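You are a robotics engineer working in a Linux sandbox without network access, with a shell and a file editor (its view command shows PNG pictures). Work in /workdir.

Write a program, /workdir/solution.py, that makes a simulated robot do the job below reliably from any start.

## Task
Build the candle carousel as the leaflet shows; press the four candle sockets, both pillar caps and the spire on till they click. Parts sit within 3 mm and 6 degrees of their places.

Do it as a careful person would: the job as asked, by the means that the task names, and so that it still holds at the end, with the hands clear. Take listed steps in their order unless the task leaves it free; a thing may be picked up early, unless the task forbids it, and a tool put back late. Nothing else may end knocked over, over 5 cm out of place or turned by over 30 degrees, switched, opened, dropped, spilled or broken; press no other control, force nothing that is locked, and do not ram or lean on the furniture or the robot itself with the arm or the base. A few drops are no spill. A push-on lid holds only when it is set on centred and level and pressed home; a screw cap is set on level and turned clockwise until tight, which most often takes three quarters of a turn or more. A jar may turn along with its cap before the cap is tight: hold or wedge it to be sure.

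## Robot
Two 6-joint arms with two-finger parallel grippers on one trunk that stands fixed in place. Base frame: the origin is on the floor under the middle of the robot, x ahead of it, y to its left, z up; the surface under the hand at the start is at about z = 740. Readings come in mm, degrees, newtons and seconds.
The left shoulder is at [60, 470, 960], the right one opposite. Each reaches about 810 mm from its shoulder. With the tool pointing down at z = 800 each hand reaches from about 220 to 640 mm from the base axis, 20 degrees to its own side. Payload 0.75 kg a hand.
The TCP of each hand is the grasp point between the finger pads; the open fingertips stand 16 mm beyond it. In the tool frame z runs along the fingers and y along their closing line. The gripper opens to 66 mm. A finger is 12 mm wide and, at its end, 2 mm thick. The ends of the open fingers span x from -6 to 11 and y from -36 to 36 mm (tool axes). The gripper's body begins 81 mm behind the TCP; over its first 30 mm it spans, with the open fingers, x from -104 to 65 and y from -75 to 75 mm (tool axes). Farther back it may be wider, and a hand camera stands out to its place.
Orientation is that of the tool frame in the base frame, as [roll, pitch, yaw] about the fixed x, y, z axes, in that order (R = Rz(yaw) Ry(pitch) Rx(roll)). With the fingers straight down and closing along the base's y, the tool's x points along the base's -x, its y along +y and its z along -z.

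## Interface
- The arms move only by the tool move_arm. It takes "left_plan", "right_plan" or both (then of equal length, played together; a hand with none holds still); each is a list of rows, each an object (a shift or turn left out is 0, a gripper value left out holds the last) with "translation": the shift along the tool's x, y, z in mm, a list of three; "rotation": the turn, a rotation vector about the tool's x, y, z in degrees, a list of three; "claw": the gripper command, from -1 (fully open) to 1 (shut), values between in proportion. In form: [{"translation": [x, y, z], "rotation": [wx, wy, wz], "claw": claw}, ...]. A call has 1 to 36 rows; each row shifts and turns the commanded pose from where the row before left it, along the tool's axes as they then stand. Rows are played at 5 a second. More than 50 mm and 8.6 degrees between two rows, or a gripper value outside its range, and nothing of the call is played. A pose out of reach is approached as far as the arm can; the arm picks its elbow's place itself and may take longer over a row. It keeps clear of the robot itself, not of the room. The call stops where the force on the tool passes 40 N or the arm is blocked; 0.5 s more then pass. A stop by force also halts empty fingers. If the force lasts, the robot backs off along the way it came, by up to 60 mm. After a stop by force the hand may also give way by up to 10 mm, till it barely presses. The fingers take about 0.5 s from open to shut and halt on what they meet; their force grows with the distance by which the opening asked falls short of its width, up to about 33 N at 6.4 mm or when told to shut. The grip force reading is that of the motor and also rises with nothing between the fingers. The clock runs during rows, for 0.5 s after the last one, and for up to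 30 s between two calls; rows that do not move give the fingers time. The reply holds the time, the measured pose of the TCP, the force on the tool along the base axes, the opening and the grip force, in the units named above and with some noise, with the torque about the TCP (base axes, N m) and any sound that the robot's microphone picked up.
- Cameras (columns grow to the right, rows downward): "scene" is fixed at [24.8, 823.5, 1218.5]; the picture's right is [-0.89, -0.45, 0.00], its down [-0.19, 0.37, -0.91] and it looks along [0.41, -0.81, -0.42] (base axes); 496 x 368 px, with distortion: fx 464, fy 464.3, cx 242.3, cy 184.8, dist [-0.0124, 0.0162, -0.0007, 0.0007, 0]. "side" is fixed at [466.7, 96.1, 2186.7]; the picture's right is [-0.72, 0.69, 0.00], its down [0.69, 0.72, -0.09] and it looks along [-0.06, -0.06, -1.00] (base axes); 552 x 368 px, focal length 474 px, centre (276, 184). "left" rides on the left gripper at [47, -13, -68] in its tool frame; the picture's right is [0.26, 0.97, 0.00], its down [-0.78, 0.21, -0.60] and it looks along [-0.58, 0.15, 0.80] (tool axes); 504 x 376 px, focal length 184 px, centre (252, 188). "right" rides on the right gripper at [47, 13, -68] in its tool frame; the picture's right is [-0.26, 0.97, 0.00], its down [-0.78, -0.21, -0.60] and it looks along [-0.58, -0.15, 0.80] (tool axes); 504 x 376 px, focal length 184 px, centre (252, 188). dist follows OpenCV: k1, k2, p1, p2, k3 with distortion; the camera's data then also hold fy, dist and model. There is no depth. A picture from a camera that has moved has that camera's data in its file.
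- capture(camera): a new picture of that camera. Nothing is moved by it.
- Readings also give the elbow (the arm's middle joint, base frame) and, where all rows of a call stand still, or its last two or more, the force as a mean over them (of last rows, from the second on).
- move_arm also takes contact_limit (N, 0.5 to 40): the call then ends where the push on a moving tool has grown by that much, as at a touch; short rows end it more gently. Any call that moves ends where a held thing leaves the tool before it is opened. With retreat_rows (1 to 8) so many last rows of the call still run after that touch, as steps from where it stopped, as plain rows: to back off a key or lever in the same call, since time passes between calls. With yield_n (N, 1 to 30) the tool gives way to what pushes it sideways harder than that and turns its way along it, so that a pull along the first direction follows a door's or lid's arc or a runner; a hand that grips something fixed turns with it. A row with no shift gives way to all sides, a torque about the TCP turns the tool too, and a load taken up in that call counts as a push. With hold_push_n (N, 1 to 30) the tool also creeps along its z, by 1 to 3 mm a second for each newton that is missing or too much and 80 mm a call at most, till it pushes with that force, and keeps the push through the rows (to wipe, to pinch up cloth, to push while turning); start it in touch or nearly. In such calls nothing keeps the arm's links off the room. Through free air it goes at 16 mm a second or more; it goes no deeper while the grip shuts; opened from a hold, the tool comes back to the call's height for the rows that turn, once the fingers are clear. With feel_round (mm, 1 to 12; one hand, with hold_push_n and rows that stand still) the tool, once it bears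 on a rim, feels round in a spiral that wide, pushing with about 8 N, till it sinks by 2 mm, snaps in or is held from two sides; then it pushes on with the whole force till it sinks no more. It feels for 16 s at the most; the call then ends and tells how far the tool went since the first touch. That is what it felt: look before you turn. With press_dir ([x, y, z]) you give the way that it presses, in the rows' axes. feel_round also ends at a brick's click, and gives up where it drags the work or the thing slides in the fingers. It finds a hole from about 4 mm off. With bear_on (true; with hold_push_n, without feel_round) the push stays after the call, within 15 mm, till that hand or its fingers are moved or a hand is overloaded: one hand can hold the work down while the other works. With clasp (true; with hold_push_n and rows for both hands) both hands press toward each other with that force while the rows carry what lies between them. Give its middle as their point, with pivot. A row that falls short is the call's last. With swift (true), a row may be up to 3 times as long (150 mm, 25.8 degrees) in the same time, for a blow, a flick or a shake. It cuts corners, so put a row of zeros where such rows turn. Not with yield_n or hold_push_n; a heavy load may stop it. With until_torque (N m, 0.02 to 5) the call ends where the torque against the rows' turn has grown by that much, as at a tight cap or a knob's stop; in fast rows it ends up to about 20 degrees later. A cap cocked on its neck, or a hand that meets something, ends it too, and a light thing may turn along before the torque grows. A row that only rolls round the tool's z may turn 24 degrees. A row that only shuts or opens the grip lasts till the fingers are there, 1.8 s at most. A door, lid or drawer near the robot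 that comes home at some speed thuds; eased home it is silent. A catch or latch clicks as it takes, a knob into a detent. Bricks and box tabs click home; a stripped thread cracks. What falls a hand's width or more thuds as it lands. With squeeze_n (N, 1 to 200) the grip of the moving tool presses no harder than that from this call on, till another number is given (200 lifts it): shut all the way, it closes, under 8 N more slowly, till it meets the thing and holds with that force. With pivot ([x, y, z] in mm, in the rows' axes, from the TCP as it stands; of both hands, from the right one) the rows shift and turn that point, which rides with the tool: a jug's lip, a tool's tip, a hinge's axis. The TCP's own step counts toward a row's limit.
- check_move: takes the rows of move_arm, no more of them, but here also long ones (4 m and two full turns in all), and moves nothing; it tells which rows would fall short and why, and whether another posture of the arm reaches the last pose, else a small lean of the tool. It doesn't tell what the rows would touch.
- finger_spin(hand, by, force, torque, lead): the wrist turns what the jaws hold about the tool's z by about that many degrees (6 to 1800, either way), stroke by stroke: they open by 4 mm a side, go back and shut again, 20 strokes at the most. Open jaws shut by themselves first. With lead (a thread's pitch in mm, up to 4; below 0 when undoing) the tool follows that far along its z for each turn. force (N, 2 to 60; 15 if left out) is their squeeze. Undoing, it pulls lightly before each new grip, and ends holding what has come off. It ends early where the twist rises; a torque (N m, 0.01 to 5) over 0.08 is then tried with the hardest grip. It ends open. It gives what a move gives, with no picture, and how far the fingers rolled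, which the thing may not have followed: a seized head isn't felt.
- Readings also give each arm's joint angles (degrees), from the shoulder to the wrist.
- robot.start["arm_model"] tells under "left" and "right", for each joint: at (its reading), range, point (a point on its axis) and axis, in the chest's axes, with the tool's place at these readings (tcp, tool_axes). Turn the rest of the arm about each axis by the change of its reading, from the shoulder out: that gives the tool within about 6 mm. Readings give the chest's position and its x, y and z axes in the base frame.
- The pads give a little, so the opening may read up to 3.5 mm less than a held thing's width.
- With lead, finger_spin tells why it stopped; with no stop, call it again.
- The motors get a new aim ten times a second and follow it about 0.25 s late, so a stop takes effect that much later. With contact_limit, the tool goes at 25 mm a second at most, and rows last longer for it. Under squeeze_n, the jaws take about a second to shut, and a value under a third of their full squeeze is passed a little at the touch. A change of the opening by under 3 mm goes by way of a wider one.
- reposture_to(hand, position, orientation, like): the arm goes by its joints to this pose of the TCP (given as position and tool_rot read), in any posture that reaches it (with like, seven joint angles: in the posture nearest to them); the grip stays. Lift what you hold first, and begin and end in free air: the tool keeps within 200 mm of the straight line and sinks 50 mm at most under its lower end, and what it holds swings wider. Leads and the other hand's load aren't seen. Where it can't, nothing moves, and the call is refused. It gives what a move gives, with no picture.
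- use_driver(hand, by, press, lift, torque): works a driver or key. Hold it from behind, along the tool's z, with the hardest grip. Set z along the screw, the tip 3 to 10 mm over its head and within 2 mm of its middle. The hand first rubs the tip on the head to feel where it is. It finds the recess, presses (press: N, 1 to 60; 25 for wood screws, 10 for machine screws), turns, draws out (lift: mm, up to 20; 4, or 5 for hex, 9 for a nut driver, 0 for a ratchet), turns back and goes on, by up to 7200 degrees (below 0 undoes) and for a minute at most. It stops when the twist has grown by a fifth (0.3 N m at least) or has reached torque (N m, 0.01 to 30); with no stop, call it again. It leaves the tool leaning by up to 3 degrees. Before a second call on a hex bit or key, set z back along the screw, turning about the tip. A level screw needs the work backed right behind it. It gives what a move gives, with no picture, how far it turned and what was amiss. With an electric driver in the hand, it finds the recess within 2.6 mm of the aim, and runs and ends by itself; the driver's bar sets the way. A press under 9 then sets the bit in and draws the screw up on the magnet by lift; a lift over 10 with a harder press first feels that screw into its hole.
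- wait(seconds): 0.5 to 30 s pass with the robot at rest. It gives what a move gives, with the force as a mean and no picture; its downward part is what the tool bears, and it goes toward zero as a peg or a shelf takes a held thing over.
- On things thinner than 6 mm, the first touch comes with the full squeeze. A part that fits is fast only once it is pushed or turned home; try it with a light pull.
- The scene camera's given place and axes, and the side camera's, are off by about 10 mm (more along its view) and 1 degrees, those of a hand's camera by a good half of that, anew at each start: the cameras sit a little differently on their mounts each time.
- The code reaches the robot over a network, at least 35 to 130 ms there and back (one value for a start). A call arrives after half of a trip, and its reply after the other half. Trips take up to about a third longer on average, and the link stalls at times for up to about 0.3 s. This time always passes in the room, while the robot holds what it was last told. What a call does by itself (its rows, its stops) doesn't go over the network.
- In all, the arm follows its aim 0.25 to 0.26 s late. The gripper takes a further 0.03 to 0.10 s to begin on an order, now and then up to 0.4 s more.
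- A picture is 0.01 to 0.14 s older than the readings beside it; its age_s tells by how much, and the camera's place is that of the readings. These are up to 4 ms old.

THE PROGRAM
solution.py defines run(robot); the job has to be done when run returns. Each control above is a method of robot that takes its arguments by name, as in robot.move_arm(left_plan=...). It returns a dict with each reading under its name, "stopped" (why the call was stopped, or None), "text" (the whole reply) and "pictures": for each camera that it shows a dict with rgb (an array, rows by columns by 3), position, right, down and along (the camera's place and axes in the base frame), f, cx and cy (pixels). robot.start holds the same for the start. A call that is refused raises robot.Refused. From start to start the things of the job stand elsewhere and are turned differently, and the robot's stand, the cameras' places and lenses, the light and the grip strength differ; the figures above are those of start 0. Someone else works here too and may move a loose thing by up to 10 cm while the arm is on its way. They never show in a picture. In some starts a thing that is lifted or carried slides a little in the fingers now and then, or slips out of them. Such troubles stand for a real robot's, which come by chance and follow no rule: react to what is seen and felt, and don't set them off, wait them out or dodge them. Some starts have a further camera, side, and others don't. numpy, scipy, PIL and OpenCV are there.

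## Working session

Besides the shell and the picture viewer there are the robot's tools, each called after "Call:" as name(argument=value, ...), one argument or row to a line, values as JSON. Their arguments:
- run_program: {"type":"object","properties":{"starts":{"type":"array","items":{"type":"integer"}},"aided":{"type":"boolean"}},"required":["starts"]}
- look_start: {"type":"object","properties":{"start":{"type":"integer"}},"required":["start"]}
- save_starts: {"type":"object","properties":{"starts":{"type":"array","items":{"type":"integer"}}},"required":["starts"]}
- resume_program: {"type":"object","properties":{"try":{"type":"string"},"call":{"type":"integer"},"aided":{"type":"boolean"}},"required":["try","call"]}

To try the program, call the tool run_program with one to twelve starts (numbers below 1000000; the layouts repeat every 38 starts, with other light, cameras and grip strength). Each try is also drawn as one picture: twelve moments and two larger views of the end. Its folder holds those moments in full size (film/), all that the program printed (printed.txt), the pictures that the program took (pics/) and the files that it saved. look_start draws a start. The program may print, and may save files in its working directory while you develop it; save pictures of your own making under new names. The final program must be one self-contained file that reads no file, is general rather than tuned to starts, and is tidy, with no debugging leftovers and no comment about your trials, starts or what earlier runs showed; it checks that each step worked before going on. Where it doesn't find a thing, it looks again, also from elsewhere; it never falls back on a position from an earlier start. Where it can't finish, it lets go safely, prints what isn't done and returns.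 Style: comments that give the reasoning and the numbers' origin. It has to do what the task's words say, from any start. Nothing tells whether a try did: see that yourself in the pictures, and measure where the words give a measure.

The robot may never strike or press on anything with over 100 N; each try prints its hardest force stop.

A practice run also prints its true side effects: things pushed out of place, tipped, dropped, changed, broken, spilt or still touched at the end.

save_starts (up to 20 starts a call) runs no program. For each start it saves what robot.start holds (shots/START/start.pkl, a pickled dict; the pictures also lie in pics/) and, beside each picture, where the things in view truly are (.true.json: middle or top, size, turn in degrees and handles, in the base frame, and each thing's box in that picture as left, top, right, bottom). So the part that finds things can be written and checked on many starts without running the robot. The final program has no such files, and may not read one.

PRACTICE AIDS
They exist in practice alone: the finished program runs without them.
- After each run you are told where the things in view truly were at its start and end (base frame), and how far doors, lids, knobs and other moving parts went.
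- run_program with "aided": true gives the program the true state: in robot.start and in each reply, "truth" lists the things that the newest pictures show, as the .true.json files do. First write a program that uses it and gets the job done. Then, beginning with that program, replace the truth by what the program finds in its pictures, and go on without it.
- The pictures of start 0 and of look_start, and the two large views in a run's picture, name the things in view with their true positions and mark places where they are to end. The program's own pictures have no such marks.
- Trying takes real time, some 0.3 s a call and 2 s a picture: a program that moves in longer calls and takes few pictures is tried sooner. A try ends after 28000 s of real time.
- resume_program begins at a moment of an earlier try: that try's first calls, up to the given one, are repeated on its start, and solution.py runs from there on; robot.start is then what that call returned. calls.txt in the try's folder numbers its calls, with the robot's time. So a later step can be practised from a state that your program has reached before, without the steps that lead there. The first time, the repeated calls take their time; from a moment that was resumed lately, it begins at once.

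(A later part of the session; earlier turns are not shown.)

```bash
cd /workdir && wc -l src/* && cat src/p8_handling*
```

```text
    14 src/p0_head.py
   169 src/p1_geometry.py
   213 src/p2_arm.py
   199 src/p3_shapes.py
   270 src/p4_vision.py
   107 src/p4b_finding.py
    77 src/p5_calibration.py
   141 src/p6_planning.py
   206 src/p7_bench.py
   412 src/p8_handling.py
   451 src/p9_job.py
  2259 total

# ---------------------------------------------------------------------------
# Handling: taking a part and putting it somewhere.
# ---------------------------------------------------------------------------
PINCH = np.array([2.5, 0.0, 8.0])  # the middle of the pads' ends, in the tool's frame
FINGERTIPS = box_corners((-1, 7), [0], [16])
TILTS = np.array([0, 12, 22, 30, 36, 40, 43, 46, 50, 55, 62]) * DEG
FALLEN_TILTS = np.array([-70, -54, -46, -38, 70, 80, 92, 106, 122]) * DEG  # only for a part on its side
FINGER_ROOM = 16  # how much wider than a part the fingers come and go
HOVER = 9.0       # a part is lined up this far over the mouth that it is to enter

# width: between the pads. pinches: where on the part, the best first; the fingertips end
# about 9 mm lower. depth: from the first entry till home. clicks: has to be pressed home.
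Handling = collections.namedtuple("Handling", "width pinches depth clicks")
HANDLING = {
    SOCKET: Handling(18, [(0, 0, 22.5)], 8, True),
    BUSH: Handling(20, [(0, 0, 22)], 10, False),
    TURNTABLE: Handling(8, [(0, 0, 125), (0, 0, 143)], 11, False),
    TREE: Handling(20.7, [(0, 0, 32)], 6, False),
    PILLAR: Handling(15.8, [(0, 0, 90), (0, 0, 120)], 13, False),
    CANDLE: Handling(12.8, [(0, 0, 52)], 15, False),
    BAR: Handling(21.5, [(-22, 0, 11.5), (22, 0, 11.5)], 18, False),
    CAP: Handling(19.7, [(0, 0, 13.5)], 8, True),
    FAN: Handling(23.8, [(0, 0, 29)], 40, False),
    SPIRE: Handling(13.8, [(0, 0, 14.5)], 8, True),
}


class Seat:
    """Where a part is to go: in by a mouth, given in its hosts' frames, and down by depth.

    The cross bar has two hosts, which also set its yaw, and gets to them via an entry on the
    spindle. A spot on the table has no host, and a part may lie there, tipped by an angle.
    """

    def __init__(self, hosts, mouth, depth, yaw=None, tip=0.0):
        self.hosts, self.local, self.depth = hosts, np.array(mouth, float), depth
        self.given_yaw, self.tip, self.entry = yaw, tip, self

    def __eq__(self, other):
        return bool(other) and (self.hosts, *self.local, self.depth) == (other.hosts, *other.local, other.depth)

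    @property
    def mouth(self):
        return np.mean([carry(host.pose, self.local) for host in self.hosts] or [self.local], axis=0)

    @property
    def yaw(self):
        if len(self.hosts) == 2:
            return bearing(carry(self.hosts[0].pose - self.hosts[1].pose, self.local))
        return self.given_yaw

    @property
    def home(self):
        return self.mouth - self.depth * UP

    def poses(self):
        """The poses that a part may have once it is home."""
        yaws = np.arange(0, 360, 10 if self.yaw is None else 360 if self.tip else 180) * DEG + (self.yaw or 0)
        return standing(self.home, yaws) @ turn(1, self.tip)

    def rises(self):
        """Heights over home, up to that from which the part comes straight down."""
        top = self.entry.mouth[2] - self.home[2] + HOVER + 8
        return np.linspace(0, top, 2 + int(top / 25))


def has_fallen(thing):
    return lean(thing.pose) > 25 * DEG


def grasps(part):
    """Ways to hold a part, as (cost, the tool's pose in its frame).

    Some tilt lets the hand's camera see under the part; a lot makes the wrist yield.
    """
    return [(0.4 * rank + (abs(tilt) / (26 * DEG) - 1) ** 2, shift(pinch) @ hand_attitude(0, tilt) @ shift(-PINCH))
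            for tilt in (np.r_[TILTS, FALLEN_TILTS] if has_fallen(part) else TILTS)
            for rank, pinch in enumerate(HANDLING[part.shape].pinches)]


def like_poses(part):
    """The poses that look the same to the fingers as the part's own, with the pads upright."""
    if part.shape is BAR:
        return part.pose @ turn(2, np.r_[0, np.pi])
    if lean(part.pose) < 8 * DEG:
        return part.pose @ turn(2, np.arange(0, 360, 10) * DEG)
    return standing(origin(part.pose), bearing(part.pose[:3, 2])) @ turn(1, lean(part.pose)) @ turn(2, np.r_[0, np.pi])


def carrier_of(thing):
    return carrier_of(thing.support) if thing.support else thing


class Handler(Bench):
    def ways(self, arm, shape, poses, hands, rises, obstacles, costs=0.0):
        """Per pose of the hand on a shape, the best (cost, tool pose) for holding it at one of the poses."""
        space = Space(arm.side, HANDLING[shape].width + FINGER_ROOM, obstacles)
        ground, found = carry(poses[0], shape.skin)[:, 2].min(), []
        for hand in hands:
            digging = ground + 2 - carry(poses @ hand, FINGERTIPS)[..., 2].min(-1)
            found.append(space.best(lift(digging.clip(0)) @ poses @ hand, costs, rises))
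        return found

    def ways_to_take(self, arm, part, hands, things=None):
        obstacles = [thing for thing in things or self.things if thing is not part]
        rises, poses = part.seat.rises() if part.seat else (0, 15, 30), like_poses(part)
        # At the very end of the reach the pads may stop 4 mm short of the part's middle.
        return self.ways(arm, part.shape, np.r_[poses, poses @ shift([-4, 0, 0])], hands, rises, obstacles,
                         np.repeat([0, 8], len(poses)))

    def relocate(self, thing, pose):
        """Notes a thing's new pose; its riders go along."""
        change = pose @ inverse(thing.pose)
        for moved in [thing] + riders(thing, self.things):
            moved.pose = change @ moved.pose

    def measure(self, thing, views, spread):
        """Looks for a thing within spread mm of where it was and fits it; false if it is not there."""
        twist, before = (thing.shape.symmetry or 0) / 2, thing.pose
        probe = Thing(thing.shape, thing.pose)
        score = search(probe, views, [other for other in self.things if other is not thing],
                       [spread, spread, 1, 0, 0, spread * DEG * has_fallen(thing)], min(twist, spread * DEG),
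                       thing.shape.middle)
        self.relocate(thing, probe.pose)
        leaning = 2 * DEG if thing.support else 0.3 * DEG
        turns = [4 * DEG] * 3 if lean(before) > 8 * DEG else [leaning, leaning, 0.1 * twist]
        doubt = probe.pose, 0 * UP, [spread / 3, spread / 3, 1.5, *turns]
        (confirmed,), _ = fit({thing: doubt}, views, self.things, (5, 3, 2, 1.5))
        TRACE("   measure", thing.shape.name, score, origin(thing.pose - before), confirmed)
        if score > 0.8 * LEAST_SCORE and confirmed > 0.5:
            return True
        self.relocate(thing, before)
        return False

    def measure_twist(self, thing, views):
        """The turntable and the fan spin freely; this finds how far one has turned, with any trees on it."""
        twists = np.linspace(-0.5, 0.5, 61) * thing.shape.symmetry
        changes = thing.pose @ turn(2, twists) @ inverse(thing.pose)
        scores = scorer(thing, views, self.things)(thing.pose + 0 * changes, twists) - 0.04 * abs(twists)
        for tree in riders(thing, [other for other in self.things if other.shape is TREE]):
            poses = shift(origin(changes @ tree.pose - tree.pose)) @ tree.pose
            scores += scorer(tree, views, self.things)(poses, 0 * twists)
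        self.relocate(thing, changes[scores.argmax()] @ thing.pose)

    def measure_carrier(self, carrier, views):
        """Fits the base or a rack, with all that it carries, as one body; false if it is not there."""
        self.relocate(carrier, on_table(carrier.pose))
        for part in riders(carrier, self.things):
            if part.built:
                self.relocate(part, standing(part.seat.home, yaw_of(part.pose)))
        before = carrier.pose
        doubt = before, 18 * UP, [4, 4, 2, 0.3 * DEG, 0.3 * DEG, 2 * DEG]
        for reaches in ((6, 4), (12, 8, 5, 3), (2,)):
            fit({carrier: doubt}, views, self.things, reaches, (1.5, 0.25), whole=True)
            for part in riders(carrier, self.things):
                if part.shape in (TURNTABLE, FAN):
                    self.measure_twist(part, views)
            (confirmed,), _ = fit({carrier: doubt}, views, self.things, (3, 2), (1.5, 0.25), whole=True)
            TRACE("   carrier", step_between(before, carrier.pose) * [1, 1, 1, 57, 57, 57], confirmed)
            if confirmed > 0.5:
                return True
            self.relocate(carrier, before)
            for view in views:
                view.recalibrate()
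        return False

    def inspect(self, arm, thing, pose):
        """Measures a thing from near the tool pose that is to take it. Returns the view."""
        def detour(_, postures):
            return norm((postures - backward(arm.side, pose)) * JOINT_LEVERS) / 100

        points = carry(thing.pose, thing.shape.skin[::len(thing.shape.skin) // 15] * [0.7, 0.7, 1])
        view = self.look_from(arm, self.viewpoint(arm, points, 150 + 0.6 * thing.shape.size, detour, spare=30))
        # In one picture, a carrier tells how far off a slender part is better than the part itself.
        carried = thing.support and self.measure_carrier(carrier_of(thing), [view])
        if not (carried and self.measure(thing, [view], 2) or self.measure(thing, [view], 10)):
            raise Lost(thing)
        return view

    def grab(self, arm, part, pose, earlier):
        """Shuts the fingers on a part, at a tool pose that moves along with the last look at it."""
        width = HANDLING[part.shape].width
        pinched = carry(inverse(part.pose) @ pose, PINCH)
        arm.set_opening(width + FINGER_ROOM)
        self.travel(arm, lift(22.0) @ pose, 8)
        view = self.picture(arm)
        # The new picture has to show it on its own: the part may have been moved since the earlier one.
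        if not (self.measure(part, [view], 9) and self.measure(part, [view, earlier], 6)):
            raise Lost(part)
        target = carry(part.pose, pinched)
        arm.follow(arm.line_to(shift(target + 4 * UP - carry(pose, PINCH)) @ pose, 4))
        if norm(carry(arm.pose, PINCH) - target) > 9 or norm(arm.settle(PINCH, target, 0.8)) > 3.5:
            raise Trouble(f"the fingers do not get round the {part.shape.name}")
        arm.set_opening(0, 5)
        if arm.opening > width:  # the fingers may be late
            arm.set_opening(0)
        TRACE("  shut", arm.opening, "moved", carry(arm.pose, PINCH) - target)
        if not width - 4.5 < arm.opening < width + 2:
            raise Trouble(f"the fingers missed the {part.shape.name}")
        arm.grip = inverse(arm.pose) @ part.pose
        arm.grip[1, 3] -= carry(arm.grip, pinched)[1]  # the pads centre it

    def take(self, arm, part, hand):
        view = self.inspect(arm, part, self.ways_to_take(arm, part, [hand])[0][1])
        (_, pose), = self.ways_to_take(arm, part, [hand])
        if pose is None:
            raise Trouble(f"the {part.shape.name} cannot be taken as planned")
        self.grab(arm, part, pose, view)
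        height = part.seat.rises()[-1] if part.seat else 28
        arm.held, part.support, part.seat = part, None, None
        self.rise(arm, height)
        self.check_grip(arm)

    def check_grip(self, arm):
        """Fingers that have shut further than any part is wide have lost theirs."""
        part = arm.held
        part.pose = arm.pose @ arm.grip
        if arm.opening < 2.5:
            arm.held = arm.grip = None
            self.things.remove(part)
            raise Lost(part)

    def rise(self, arm, height):
        arm.follow(arm.line_to(lift(float(height)) @ arm.pose, 4))

    def let_go(self, arm, shape):
        """Slackens, opens and lifts the fingers off a part."""
        arm.relax()
        if arm.held:
            arm.held.pose = arm.pose @ arm.grip
        arm.held = arm.grip = None
        arm.set_opening(HANDLING[shape].width + FINGER_ROOM, 4)
        self.rise(arm, 25)

    def watch(self, observer, seat):
        """Puts the free hand's camera where it sees the mouth from the side, low down."""
        holder = self.other(observer)
        own_eye = origin(camera_pose(holder.side, holder.reading, holder.errors))

        def wish(eyes, postures):
            rays = unit(eyes - seat.mouth)
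            in_line = np.cos(bearing(rays) - bearing(own_eye - seat.mouth))
            way = norm((postures - observer.q) * JOINT_LEVERS)
            return 3 * in_line ** 8 + 0.6 * (1 - in_line ** 2) ** 4 + 6 * (rays[:, 2] - 0.45) ** 2 + way / 600

        mouths = [carry(host.pose, seat.local) for host in seat.hosts]
        points = np.concatenate([mouth + ring(6, z, 4) for mouth in mouths for z in (1, HOVER, HOVER + 10)])
        self.travel(observer, self.viewpoint(observer, points, 150, wish, 22), first=False)
        if observer.opening < FULL_OPENING - 3:
            observer.set_opening(FULL_OPENING)

    def gauge(self, arm, part, seat):
        """Measures the carousel and a part at its seat, from both hands at once.

        Returns how much of the part was confirmed (0 to 1).
        """
        views = [self.picture(arm), self.picture(self.other(arm))]
        if not self.measure_carrier(self.base, views):
            raise Lost(self.base)
        pinched = carry(inverse(arm.grip), PINCH) if arm.held else 0 * UP
        spread = np.r_[[3] * 3, [4 * DEG] * 3]
        score = search(part, views, self.things, spread, pivot=pinched)
        if arm.held:
            # A part may have slid down between the pads or, if it rates poorly, swung round between them.
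            score = search(part, views, self.things, [0, 0, 12, 0, 0, 0], count=80)
            trials, others = [(score, part.pose)], [thing for thing in self.things if thing is not part]
            for swing in np.arange(-40, 41, 8) * DEG if score < 0.3 else ():
                probe = Thing(part.shape, arm.pose @ shift(PINCH) @ turn(1, swing) @ shift(-PINCH) @ arm.grip)
                rating = search(probe, views, others, spread * [3, 3, 3, 1, 1, 1], pivot=pinched, count=1500)
                trials.append((rating - 0.04, probe.pose))
            score, part.pose = max(trials, key=lambda trial: trial[0])
        doubts = {part: (part.pose, pinched, [3, 3, 3, 5 * DEG, 5 * DEG, 5 * DEG * bool(part.shape.symmetry)])}
        for host in seat.hosts:  # the holes leave the parts about 1 mm of play
            twist = 20 * DEG * bool(host.shape.symmetry)
            doubts[host] = host.pose, 0 * UP, [0.7, 0.7, 0.5, 0.5 * DEG, 0.5 * DEG, twist]
        confirmed, _ = fit(doubts, views, self.things, (4, 3, 2, 1.5))
        TRACE("   gauge", score, confirmed * 100, "off", origin(part.pose) - seat.home, "lean", lean(part.pose) / DEG, arm.held and step_between(arm.grip @ shift(pinched), inverse(arm.pose) @ part.pose @ shift(pinched)) * [1, 1, 1, 57, 57, 57])
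        return confirmed[0]

    def line_up(self, arm, seat):
        """Brings the held part upright over the mouth, by what both cameras show."""
        part = arm.held
        for attempt in range(6):
            self.check_grip(arm)
            if self.gauge(arm, part, seat) < 0.45:
                raise Trouble(f"the {part.shape.name} is not seen in the fingers")
            arm.grip = inverse(arm.pose) @ part.pose
            skew = 0 if seat.yaw is None else wrap(seat.yaw - yaw_of(part.pose), np.pi)
            goal = standing(seat.mouth + HOVER * UP, yaw_of(part.pose) + skew)
            miss = origin(goal - part.pose)
            if max(lean(part.pose), 3 * abs(skew)) > (1.7 + 0.3 * attempt) * DEG or miss[2] > HOVER - 2.5:
                goal = lift(float(attempt)) @ goal @ inverse(arm.grip)  # a loaded arm tends to end low
                path = np.r_[arm.line_to(lift(6.0) @ goal, 4), arm.line_to(goal, 3, lift(6.0) @ goal)]
                if joint_room(path).min() < -8 * DEG or lean(part.pose) > 10 * DEG:
                    raise Trouble(f"the {part.shape.name} has shifted in the fingers")
                arm.follow(path)
                continue
            arm.settle(origin(arm.grip), origin(goal) - max(miss[2], HOVER - 5) * UP, 0.7)
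            if norm(miss[:2]) < 3:  # so short a shift can be trusted to the joints' readings
                return
        raise Trouble(f"the {part.shape.name} does not line up")

    def lower(self, arm, mouth, depth):
        """Feels the held part down through a mouth till it stops. Returns how far it has sunk.

        It has stopped when it stays behind its aim: by 2.5 mm (about 4 N) where it may meet
        the rim or the bottom, and by twice that elsewhere.
        """
        foot, stirred = origin(arm.grip), False
        mouth = mouth - 0.6 * heading(arm.q[0])  # a sinking hand drifts so far away from its shoulder
        aimed = sunk = mouth[2] - carry(arm.pose, foot)[2]
        while sunk < depth + 4:
            aimed = max(aimed, sunk) + (1.7 if -6 < sunk < 3 or sunk > depth - 5 else 4)
            arm.inch(foot, mouth - aimed * UP, aimed < -1)
            before, sunk = sunk, mouth[2] - carry(arm.pose, foot)[2]
            wary = sunk < before + 0.5 and (-1.2 < sunk < 3 or sunk > depth - 1.2)
            if aimed - sunk > (2.5 if wary else 5):
                if stirred or not -0.5 < sunk < min(3.5, depth - 2.5):
                    break
                TRACE("  stir", carry(arm.pose, foot) - mouth)
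                arm.stir(foot, 5)
                stirred, sunk = True, mouth[2] - carry(arm.pose, foot)[2]
                TRACE("  stirred", carry(arm.pose, foot) - mouth)
                if aimed - sunk > 2.5:
                    break
        TRACE("  lowered", sunk, "of", depth, carry(arm.pose, foot) - mouth, arm.clicked, arm.force)
        return sunk

    def press_home(self, arm, mouth):
        """Presses the held part down by 3 N more at a time till it clicks. Returns how far it has sunk."""
        foot = origin(arm.grip)
        track = shift((mouth - carry(arm.pose, foot)) * [0.7, 0.7, 0]) @ arm.pose
        for stage in range(8):
            flush = arm.clicked  # the click may come a millimetre early, so one more press follows it
            arm.press(PINCH, 3, track)
            sunk = mouth[2] - carry(arm.pose, foot)[2]
            TRACE("  press", stage, carry(arm.pose, foot) - mouth, arm.clicked, arm.force)
            on_rim = stage > 0 and sunk < 1.5 and not arm.clicked
            if flush or on_rim or arm.force > 31:  # at a reading of 40 N the robot would stop and back off
                break
        return sunk

    def insert(self, arm, seat, clicks):
        """Gets the held part so far into a seat that it cannot come out by itself."""
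        for attempt in range(4):
            self.line_up(arm, seat)
            # Later attempts scatter a little, in case the pictures mislead in the same way each time.
            mouth = seat.mouth + self.random.normal(0, 0.25 * attempt, 3) * [1, 1, 0]
            arm.clicked, upright = False, arm.pose
            sunk = self.lower(arm, mouth, seat.depth)
            if clicks and sunk > -0.5:
                sunk = self.press_home(arm, mouth)
            if arm.clicked or sunk > max(seat.depth - 4, 3):
                return
            arm.relax()
            above = shift(seat.mouth + (HOVER + 5) * UP - carry(upright, origin(arm.grip))) @ upright
            arm.follow([*arm.line_to(above, 4), *arm.line_to(lift(-5.0) @ above, 3, above)])
        raise Trouble(f"the {arm.held.shape.name} does not go in")

    def way_to_put(self, arm, seat):
        """(cost, tool pose) for putting the held part in a seat, as it sits in the fingers."""
        space = Space(arm.side, HANDLING[arm.held.shape].width + FINGER_ROOM,
                      [thing for thing in self.things if thing is not arm.held])
        facing = turn(2, bearing(inverse(arm.grip)[:3, 1]) - np.pi / 2)
        poses = np.concatenate([seat.poses() @ turn(2, half) @ inverse(facing) for half in (0, np.pi)]
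                               if seat.tip else [seat.poses()])
        return space.best(poses @ inverse(arm.grip), rise=seat.rises(), least=1)

    def put(self, arm, seat, clicks=False):
        """Brings the held part to a seat and lets go of it there."""
        part, pose = arm.held, self.way_to_put(arm, seat)[1]
        if pose is None:
            raise Trouble(f"the {part.shape.name} cannot be put down as it is held")
        self.travel(arm, shift(seat.entry.mouth + HOVER * UP - seat.home) @ pose, 8)
        self.check_grip(arm)
        if seat.entry is not seat:
            self.watch(self.other(arm), seat.entry)
            self.insert(arm, seat.entry, False)
        if seat.hosts:
            self.watch(self.other(arm), seat)
            self.insert(arm, seat, clicks)
            part.seat, part.support = seat, self.base if part.shape is BAR else seat.hosts[0]
        else:
            self.lower(arm, seat.mouth, 0)
        self.let_go(arm, part.shape)
        if not (seat.hosts or seat.tip):
            part.pose = on_table(part.pose)

    def press_again(self, arm, part):
        """Grips a part that sits in its seat without a click anew and higher up, and presses."""
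        pose = self.ways_to_take(arm, part, [hand for _, hand in grasps(part)])
        cost, pose = min(pose, key=lambda way: way[0])
        if pose is not None:
            self.grab(arm, part, lift(1.5) @ pose, self.picture(self.other(arm)))
            self.press_home(arm, part.seat.mouth)
            self.let_go(arm, part.shape)

    def sits_right(self, arm, part):
        """Whether the pictures show a part within the task's 3 mm and 6 degrees of its place."""
        released = part.pose
        for look in range(2):
            if look:
                self.watch(self.other(arm), part.seat)
            part.pose = released if look else standing(part.seat.home, yaw_of(released))
            if self.gauge(arm, part, part.seat) < 0.45:
                part.pose = released
            elif max(norm(origin(part.pose) - part.seat.home) / 3, lean(part.pose) / (6 * DEG)) < 1 + part.doubted / 4:
                return True
        part.doubted += 1  # if it looks no better when put in anew, the pictures are likelier at fault
        return False
```

```bash
cd /workdir && cat src/p2_arm*
```

```text
# ---------------------------------------------------------------------------
# One arm. Its readings are off by a fixed angle in each joint, and each joint is
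# a soft spring with dry friction, so all aims are worked out joint by joint.
# ---------------------------------------------------------------------------
# Joint springs in N mm per radian. They give the 0.15 N/mm sideways and 0.7 N/mm
# downwards with which the tool yields.
STIFFNESS = np.array([43, 265, 227, 78, 37, 10.4]) * 1000
# The share of the way to its aim that a joint at rest creeps during one call.
CREEP = np.array([0.2, 0.02, 0.25, 0.05, 0.3, 0.3])
# Each call lands about 0.55 mm off along each axis; these six shifts have that spread.
SCATTER = 0.95 * np.r_[np.eye(3), -np.eye(3)]
FULL_OPENING = 66
ROWS_PER_CALL = 36


class Trouble(Exception):
    """A step did not work out; the caller may look again and retry."""


class GiveUp(Exception):
    """The job cannot be finished."""


class Lost(Trouble):
    """A thing is not where it was thought to be."""

    def __init__(self, thing):
        super().__init__(f"the {thing.shape.name} is not where it was")
        self.thing = thing


def shoulder_load(q):
    return max(np.sin(q[1] + 0.2), -0.3)


def sag(q):
    """How far gravity takes each joint beyond its aim."""
    return np.array([0, 0.58 + 0.88 * shoulder_load(q), 0.45, 0, 0.1, 0]) * DEG


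def slack(q):
    """How far friction lets each joint stay behind, either way."""
    return np.array([0.15, 0.58 + 0.48 * shoulder_load(q), 0.45, 0.17, 0.25, 0.17]) * DEG


class Arm:
    def __init__(self, robot, side, arms):
        self.robot, self.side, self.arms = robot, side, arms
        self.errors = np.zeros(12)  # six joint offsets, then the camera's shift and turn
        self.way = np.ones(6)       # the direction in which each joint last moved
        self.bias = np.zeros(6)     # what sag() lacks in the present posture
        self.held = None
        self.grip = None            # pose of the held thing in the tool's frame
        self.clicked = False
        self.read(robot.start)
        self.aim = self.reading - sag(self.q)

    @property
    def q(self):
        return self.reading + self.errors[:6]

    @property
    def pose(self):
        return forward(self.side, self.q)

    @property
    def pull(self):
        """How far each joint would move on if it had no friction and touched nothing."""
        return self.aim + sag(self.q) + self.bias - self.reading

    def mirrored(self, angles):
        """The robot counts its three roll joints the other way round on the left."""
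        return angles * np.where(np.array(JOINT_AXES) == 2, -SIDES[self.side], 1)

    def read(self, reply):
        """Takes over a reply. The tool's place refines the joint angles, rounded to 0.1 degree."""
        q = self.mirrored(np.delete(reply[self.side + "_joint angles"], 2) * DEG)
        rotation = Rotation.from_euler("xyz", reply[self.side + "_tool_rot"], degrees=True)
        told = shift(reply[self.side + "_position"]) @ spin(rotation.as_rotvec())
        noise = np.r_[[0.08] * 3, [0.06 * DEG] * 3, [0.03 * DEG] * 6]
        slopes = np.r_[jacobian(self.side, q, origin(told)), np.eye(6)]
        misses = np.r_[step_between(forward(self.side, q), told), np.zeros(6)]
        self.reading = q + np.linalg.lstsq(slopes / noise[:, None], misses / noise, rcond=None)[0]
        self.opening, self.force = reply[self.side + "_grip_width"], norm(reply[self.side + "_force"])

    def command(self, control, **arguments):
        """Calls one of the robot's controls. The idle arm is read too, since it creeps."""
        reply = control(**arguments)
        for arm in self.arms:
            arm.read(reply)
        for sound in re.findall(r"snap|click|pop", str(reply.get("heard"))):
            self.clicked = sound != "pop"  # a pop is a click that has come undone
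        return reply

    def anchor(self):
        """Rows are relative, so this tells the robot our aim outright: stay where you are."""
        aim = self.reading - sag(self.q)
        pose = forward(self.side, aim)
        with contextlib.suppress(self.robot.Refused):
            self.command(self.robot.reposture_to, hand=self.side, position=origin(pose).tolist(),
                         orientation=Rotation.from_matrix(pose[:3, :3]).as_euler("xyz", degrees=True).tolist(),
                         like=np.insert(self.mirrored(aim) / DEG, 2, 0).tolist())
            self.aim, self.bias = aim, np.zeros(6)

    def play(self, aims, openings=()):
        """Sends joint aims as rows, one each where the rows' size limits allow."""
        rows, marks = [], [self.aim]
        for aim in aims:
            stride = step_between(forward(self.side, marks[-1]), forward(self.side, aim))
            count = int(max(norm(stride[:3]) / 44, norm(stride[3:]) / (7.5 * DEG))) + 1
            marks.extend(np.linspace(marks[-1], aim, count + 1)[1:])
        poses = forward(self.side, marks)
        for before, after in zip(poses, poses[1:]):
            step = step_between(np.eye(4), inverse(before) @ after)
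            rows.append({"translation": step[:3].tolist(), "rotation": (step[3:] / DEG).tolist()})
        for row, width in zip(rows, openings):
            row["claw"] = float(np.clip(1 - 2 * width / FULL_OPENING, -1, 1))
        for first in range(0, len(rows), ROWS_PER_CALL):
            plan = rows[first:first + ROWS_PER_CALL]
            stopped = self.command(self.robot.move_arm, **{self.side + "_plan": plan})["stopped"]
            self.aim = marks[first + len(plan)]
            # The hardest press winds a joint up by 7 degrees; more means that rows were cut short.
            if stopped or (abs(self.pull) > slack(self.q) + 8 * DEG).any():
                for arm in self.arms:  # a stop makes the robot aim both arms where they are
                    arm.aim = arm.reading
                    arm.anchor()
                raise Trouble(f"the {self.side} arm did not get there: {stopped or 'it fell short'}")

    def follow(self, path):
        """Moves through true joint angles, taking up each joint's slack where it reverses."""
        aims, last = [], self.q
        for q in path:
            moving = abs(q - last) > 0.04 * DEG
            self.way = np.where(moving, np.sign(q - last), self.way)
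            last = np.where(moving, q, last)
            aims.append(q - self.errors[:6] - sag(q) + self.way * slack(q))
        self.play(aims + aims[-1:])
        self.bias += self.way * slack(self.q) - self.pull

    def line_to(self, goal, stride, start=None):
        """Joint angles along a straight line, about stride mm apart, easing in and out."""
        start = self.pose if start is None else start
        step = step_between(start, goal)
        count = int((norm(step[:3]) + 150 * norm(step[3:])) / stride) + 2
        shares = (1 - np.cos(np.linspace(0, np.pi, count + 1)[1:])) / 2
        return backward(self.side, nudged(start, shares[:, None] * step))

    def set_opening(self, width, rows=1):
        """Moves the fingers alone, spread over so many rows."""
        self.play([self.aim] * (rows + 2), np.linspace(self.opening, width, rows + 1)[1:])

    def inch(self, point, target, free=True):
        """One small pure shift that, in free air, should bring a point of the tool to a target.

        A row that turns the tool lands a few tenths of a degree off, a pure shift does not.
        The shift is picked by predicting which joints it will carry out of their slack.
        """
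        want, before, play = target - carry(self.pose, point), self.reading, slack(self.q)
        per_mm = inverse(jacobian(self.side, self.aim, origin(forward(self.side, self.aim))))[:, :3]
        effect = jacobian(self.side, self.q, carry(self.pose, point))[:3]
        step = want
        for span in (10, 4, 1.6, 0.6, 0.2):
            steps = step + span * box_corners(*[np.linspace(-1, 1, 11)] * 3)
            pulls = self.pull + (steps[:, None] + SCATTER) @ per_mm.T
            misses = np.clip(CREEP * pulls, pulls - play, pulls + play) @ effect.T - want
            costs = (norm(misses * [1, 1, 0.5]) ** 2).mean(1) + (0.08 * norm(steps - want)) ** 2
            step = steps[costs.argmin()]
        shares = np.linspace(0, 1, int(norm(step) / 3) + 3)[1:, None]
        self.play(backward(self.side, shift(shares * step) @ forward(self.side, self.aim)))
        moved = abs(self.reading - before) > 0.06 * DEG + CREEP * play
        self.way = np.where(moved, np.sign(self.reading - before), self.way)
        if free:  # a joint that has moved is at one end of its slack, and no joint is beyond an end
            self.bias += 0.6 * (np.where(moved, self.way * play, self.pull.clip(-play, play)) - self.pull)
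        miss = target - carry(self.pose, point)
        TRACE("    inch", self.side, "want", want, "step", step, "miss", miss)
        return miss

    def settle(self, point, target, tolerance):
        """Inches till a point of the tool is over its target and about level with it."""
        miss = target - carry(self.pose, point)
        for _ in range(5):
            if norm(miss * [1, 1, 0.5]) < tolerance:
                break
            miss = self.inch(point, target)
        return miss

    def press(self, point, force, track):
        """Bears down by so many N more at a point of the tool, keeping it plumb under the pose track.

        Winding up each joint's spring, unlike a deeper aim, does not also bend the wrist.
        """
        wound = -force * jacobian(self.side, self.q, carry(self.pose, point))[2] / STIFFNESS
        astray = self.q - backward(self.side, lift(origin(self.pose - track)[2]) @ track)
        self.play(np.linspace(self.aim, self.aim + wound - 0.8 * astray, 3)[1:])

    def stir(self, point, force):
        """Bears down at a point of the tool with a push that swings twice round the vertical.

        A part that friction holds on a hole's chamfer slides in once the push leans that way.
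        The shoulder and the elbow keep their slack taken up; the light joints do the swinging.
        """
        play = slack(self.q) * [0, 1, 1, 0, 0, 0]
        pushes = force * (0.3 * heading(self.q[0] + np.linspace(np.pi, 5 * np.pi, 13)) - UP)
        wound = pushes @ jacobian(self.side, self.q, carry(self.pose, point))[:3] / STIFFNESS
        aims = self.aim - self.pull + self.pull.clip(-play, play) + wound
        self.play([(self.aim + aims[0]) / 2, *aims, (self.aim + aims[-1]) / 2, self.aim])

    def relax(self):
        """Takes all push off the joints without moving them."""
        self.bias = np.zeros(6)
        self.play(np.linspace(self.aim, self.aim - self.pull, 4)[1:])
```

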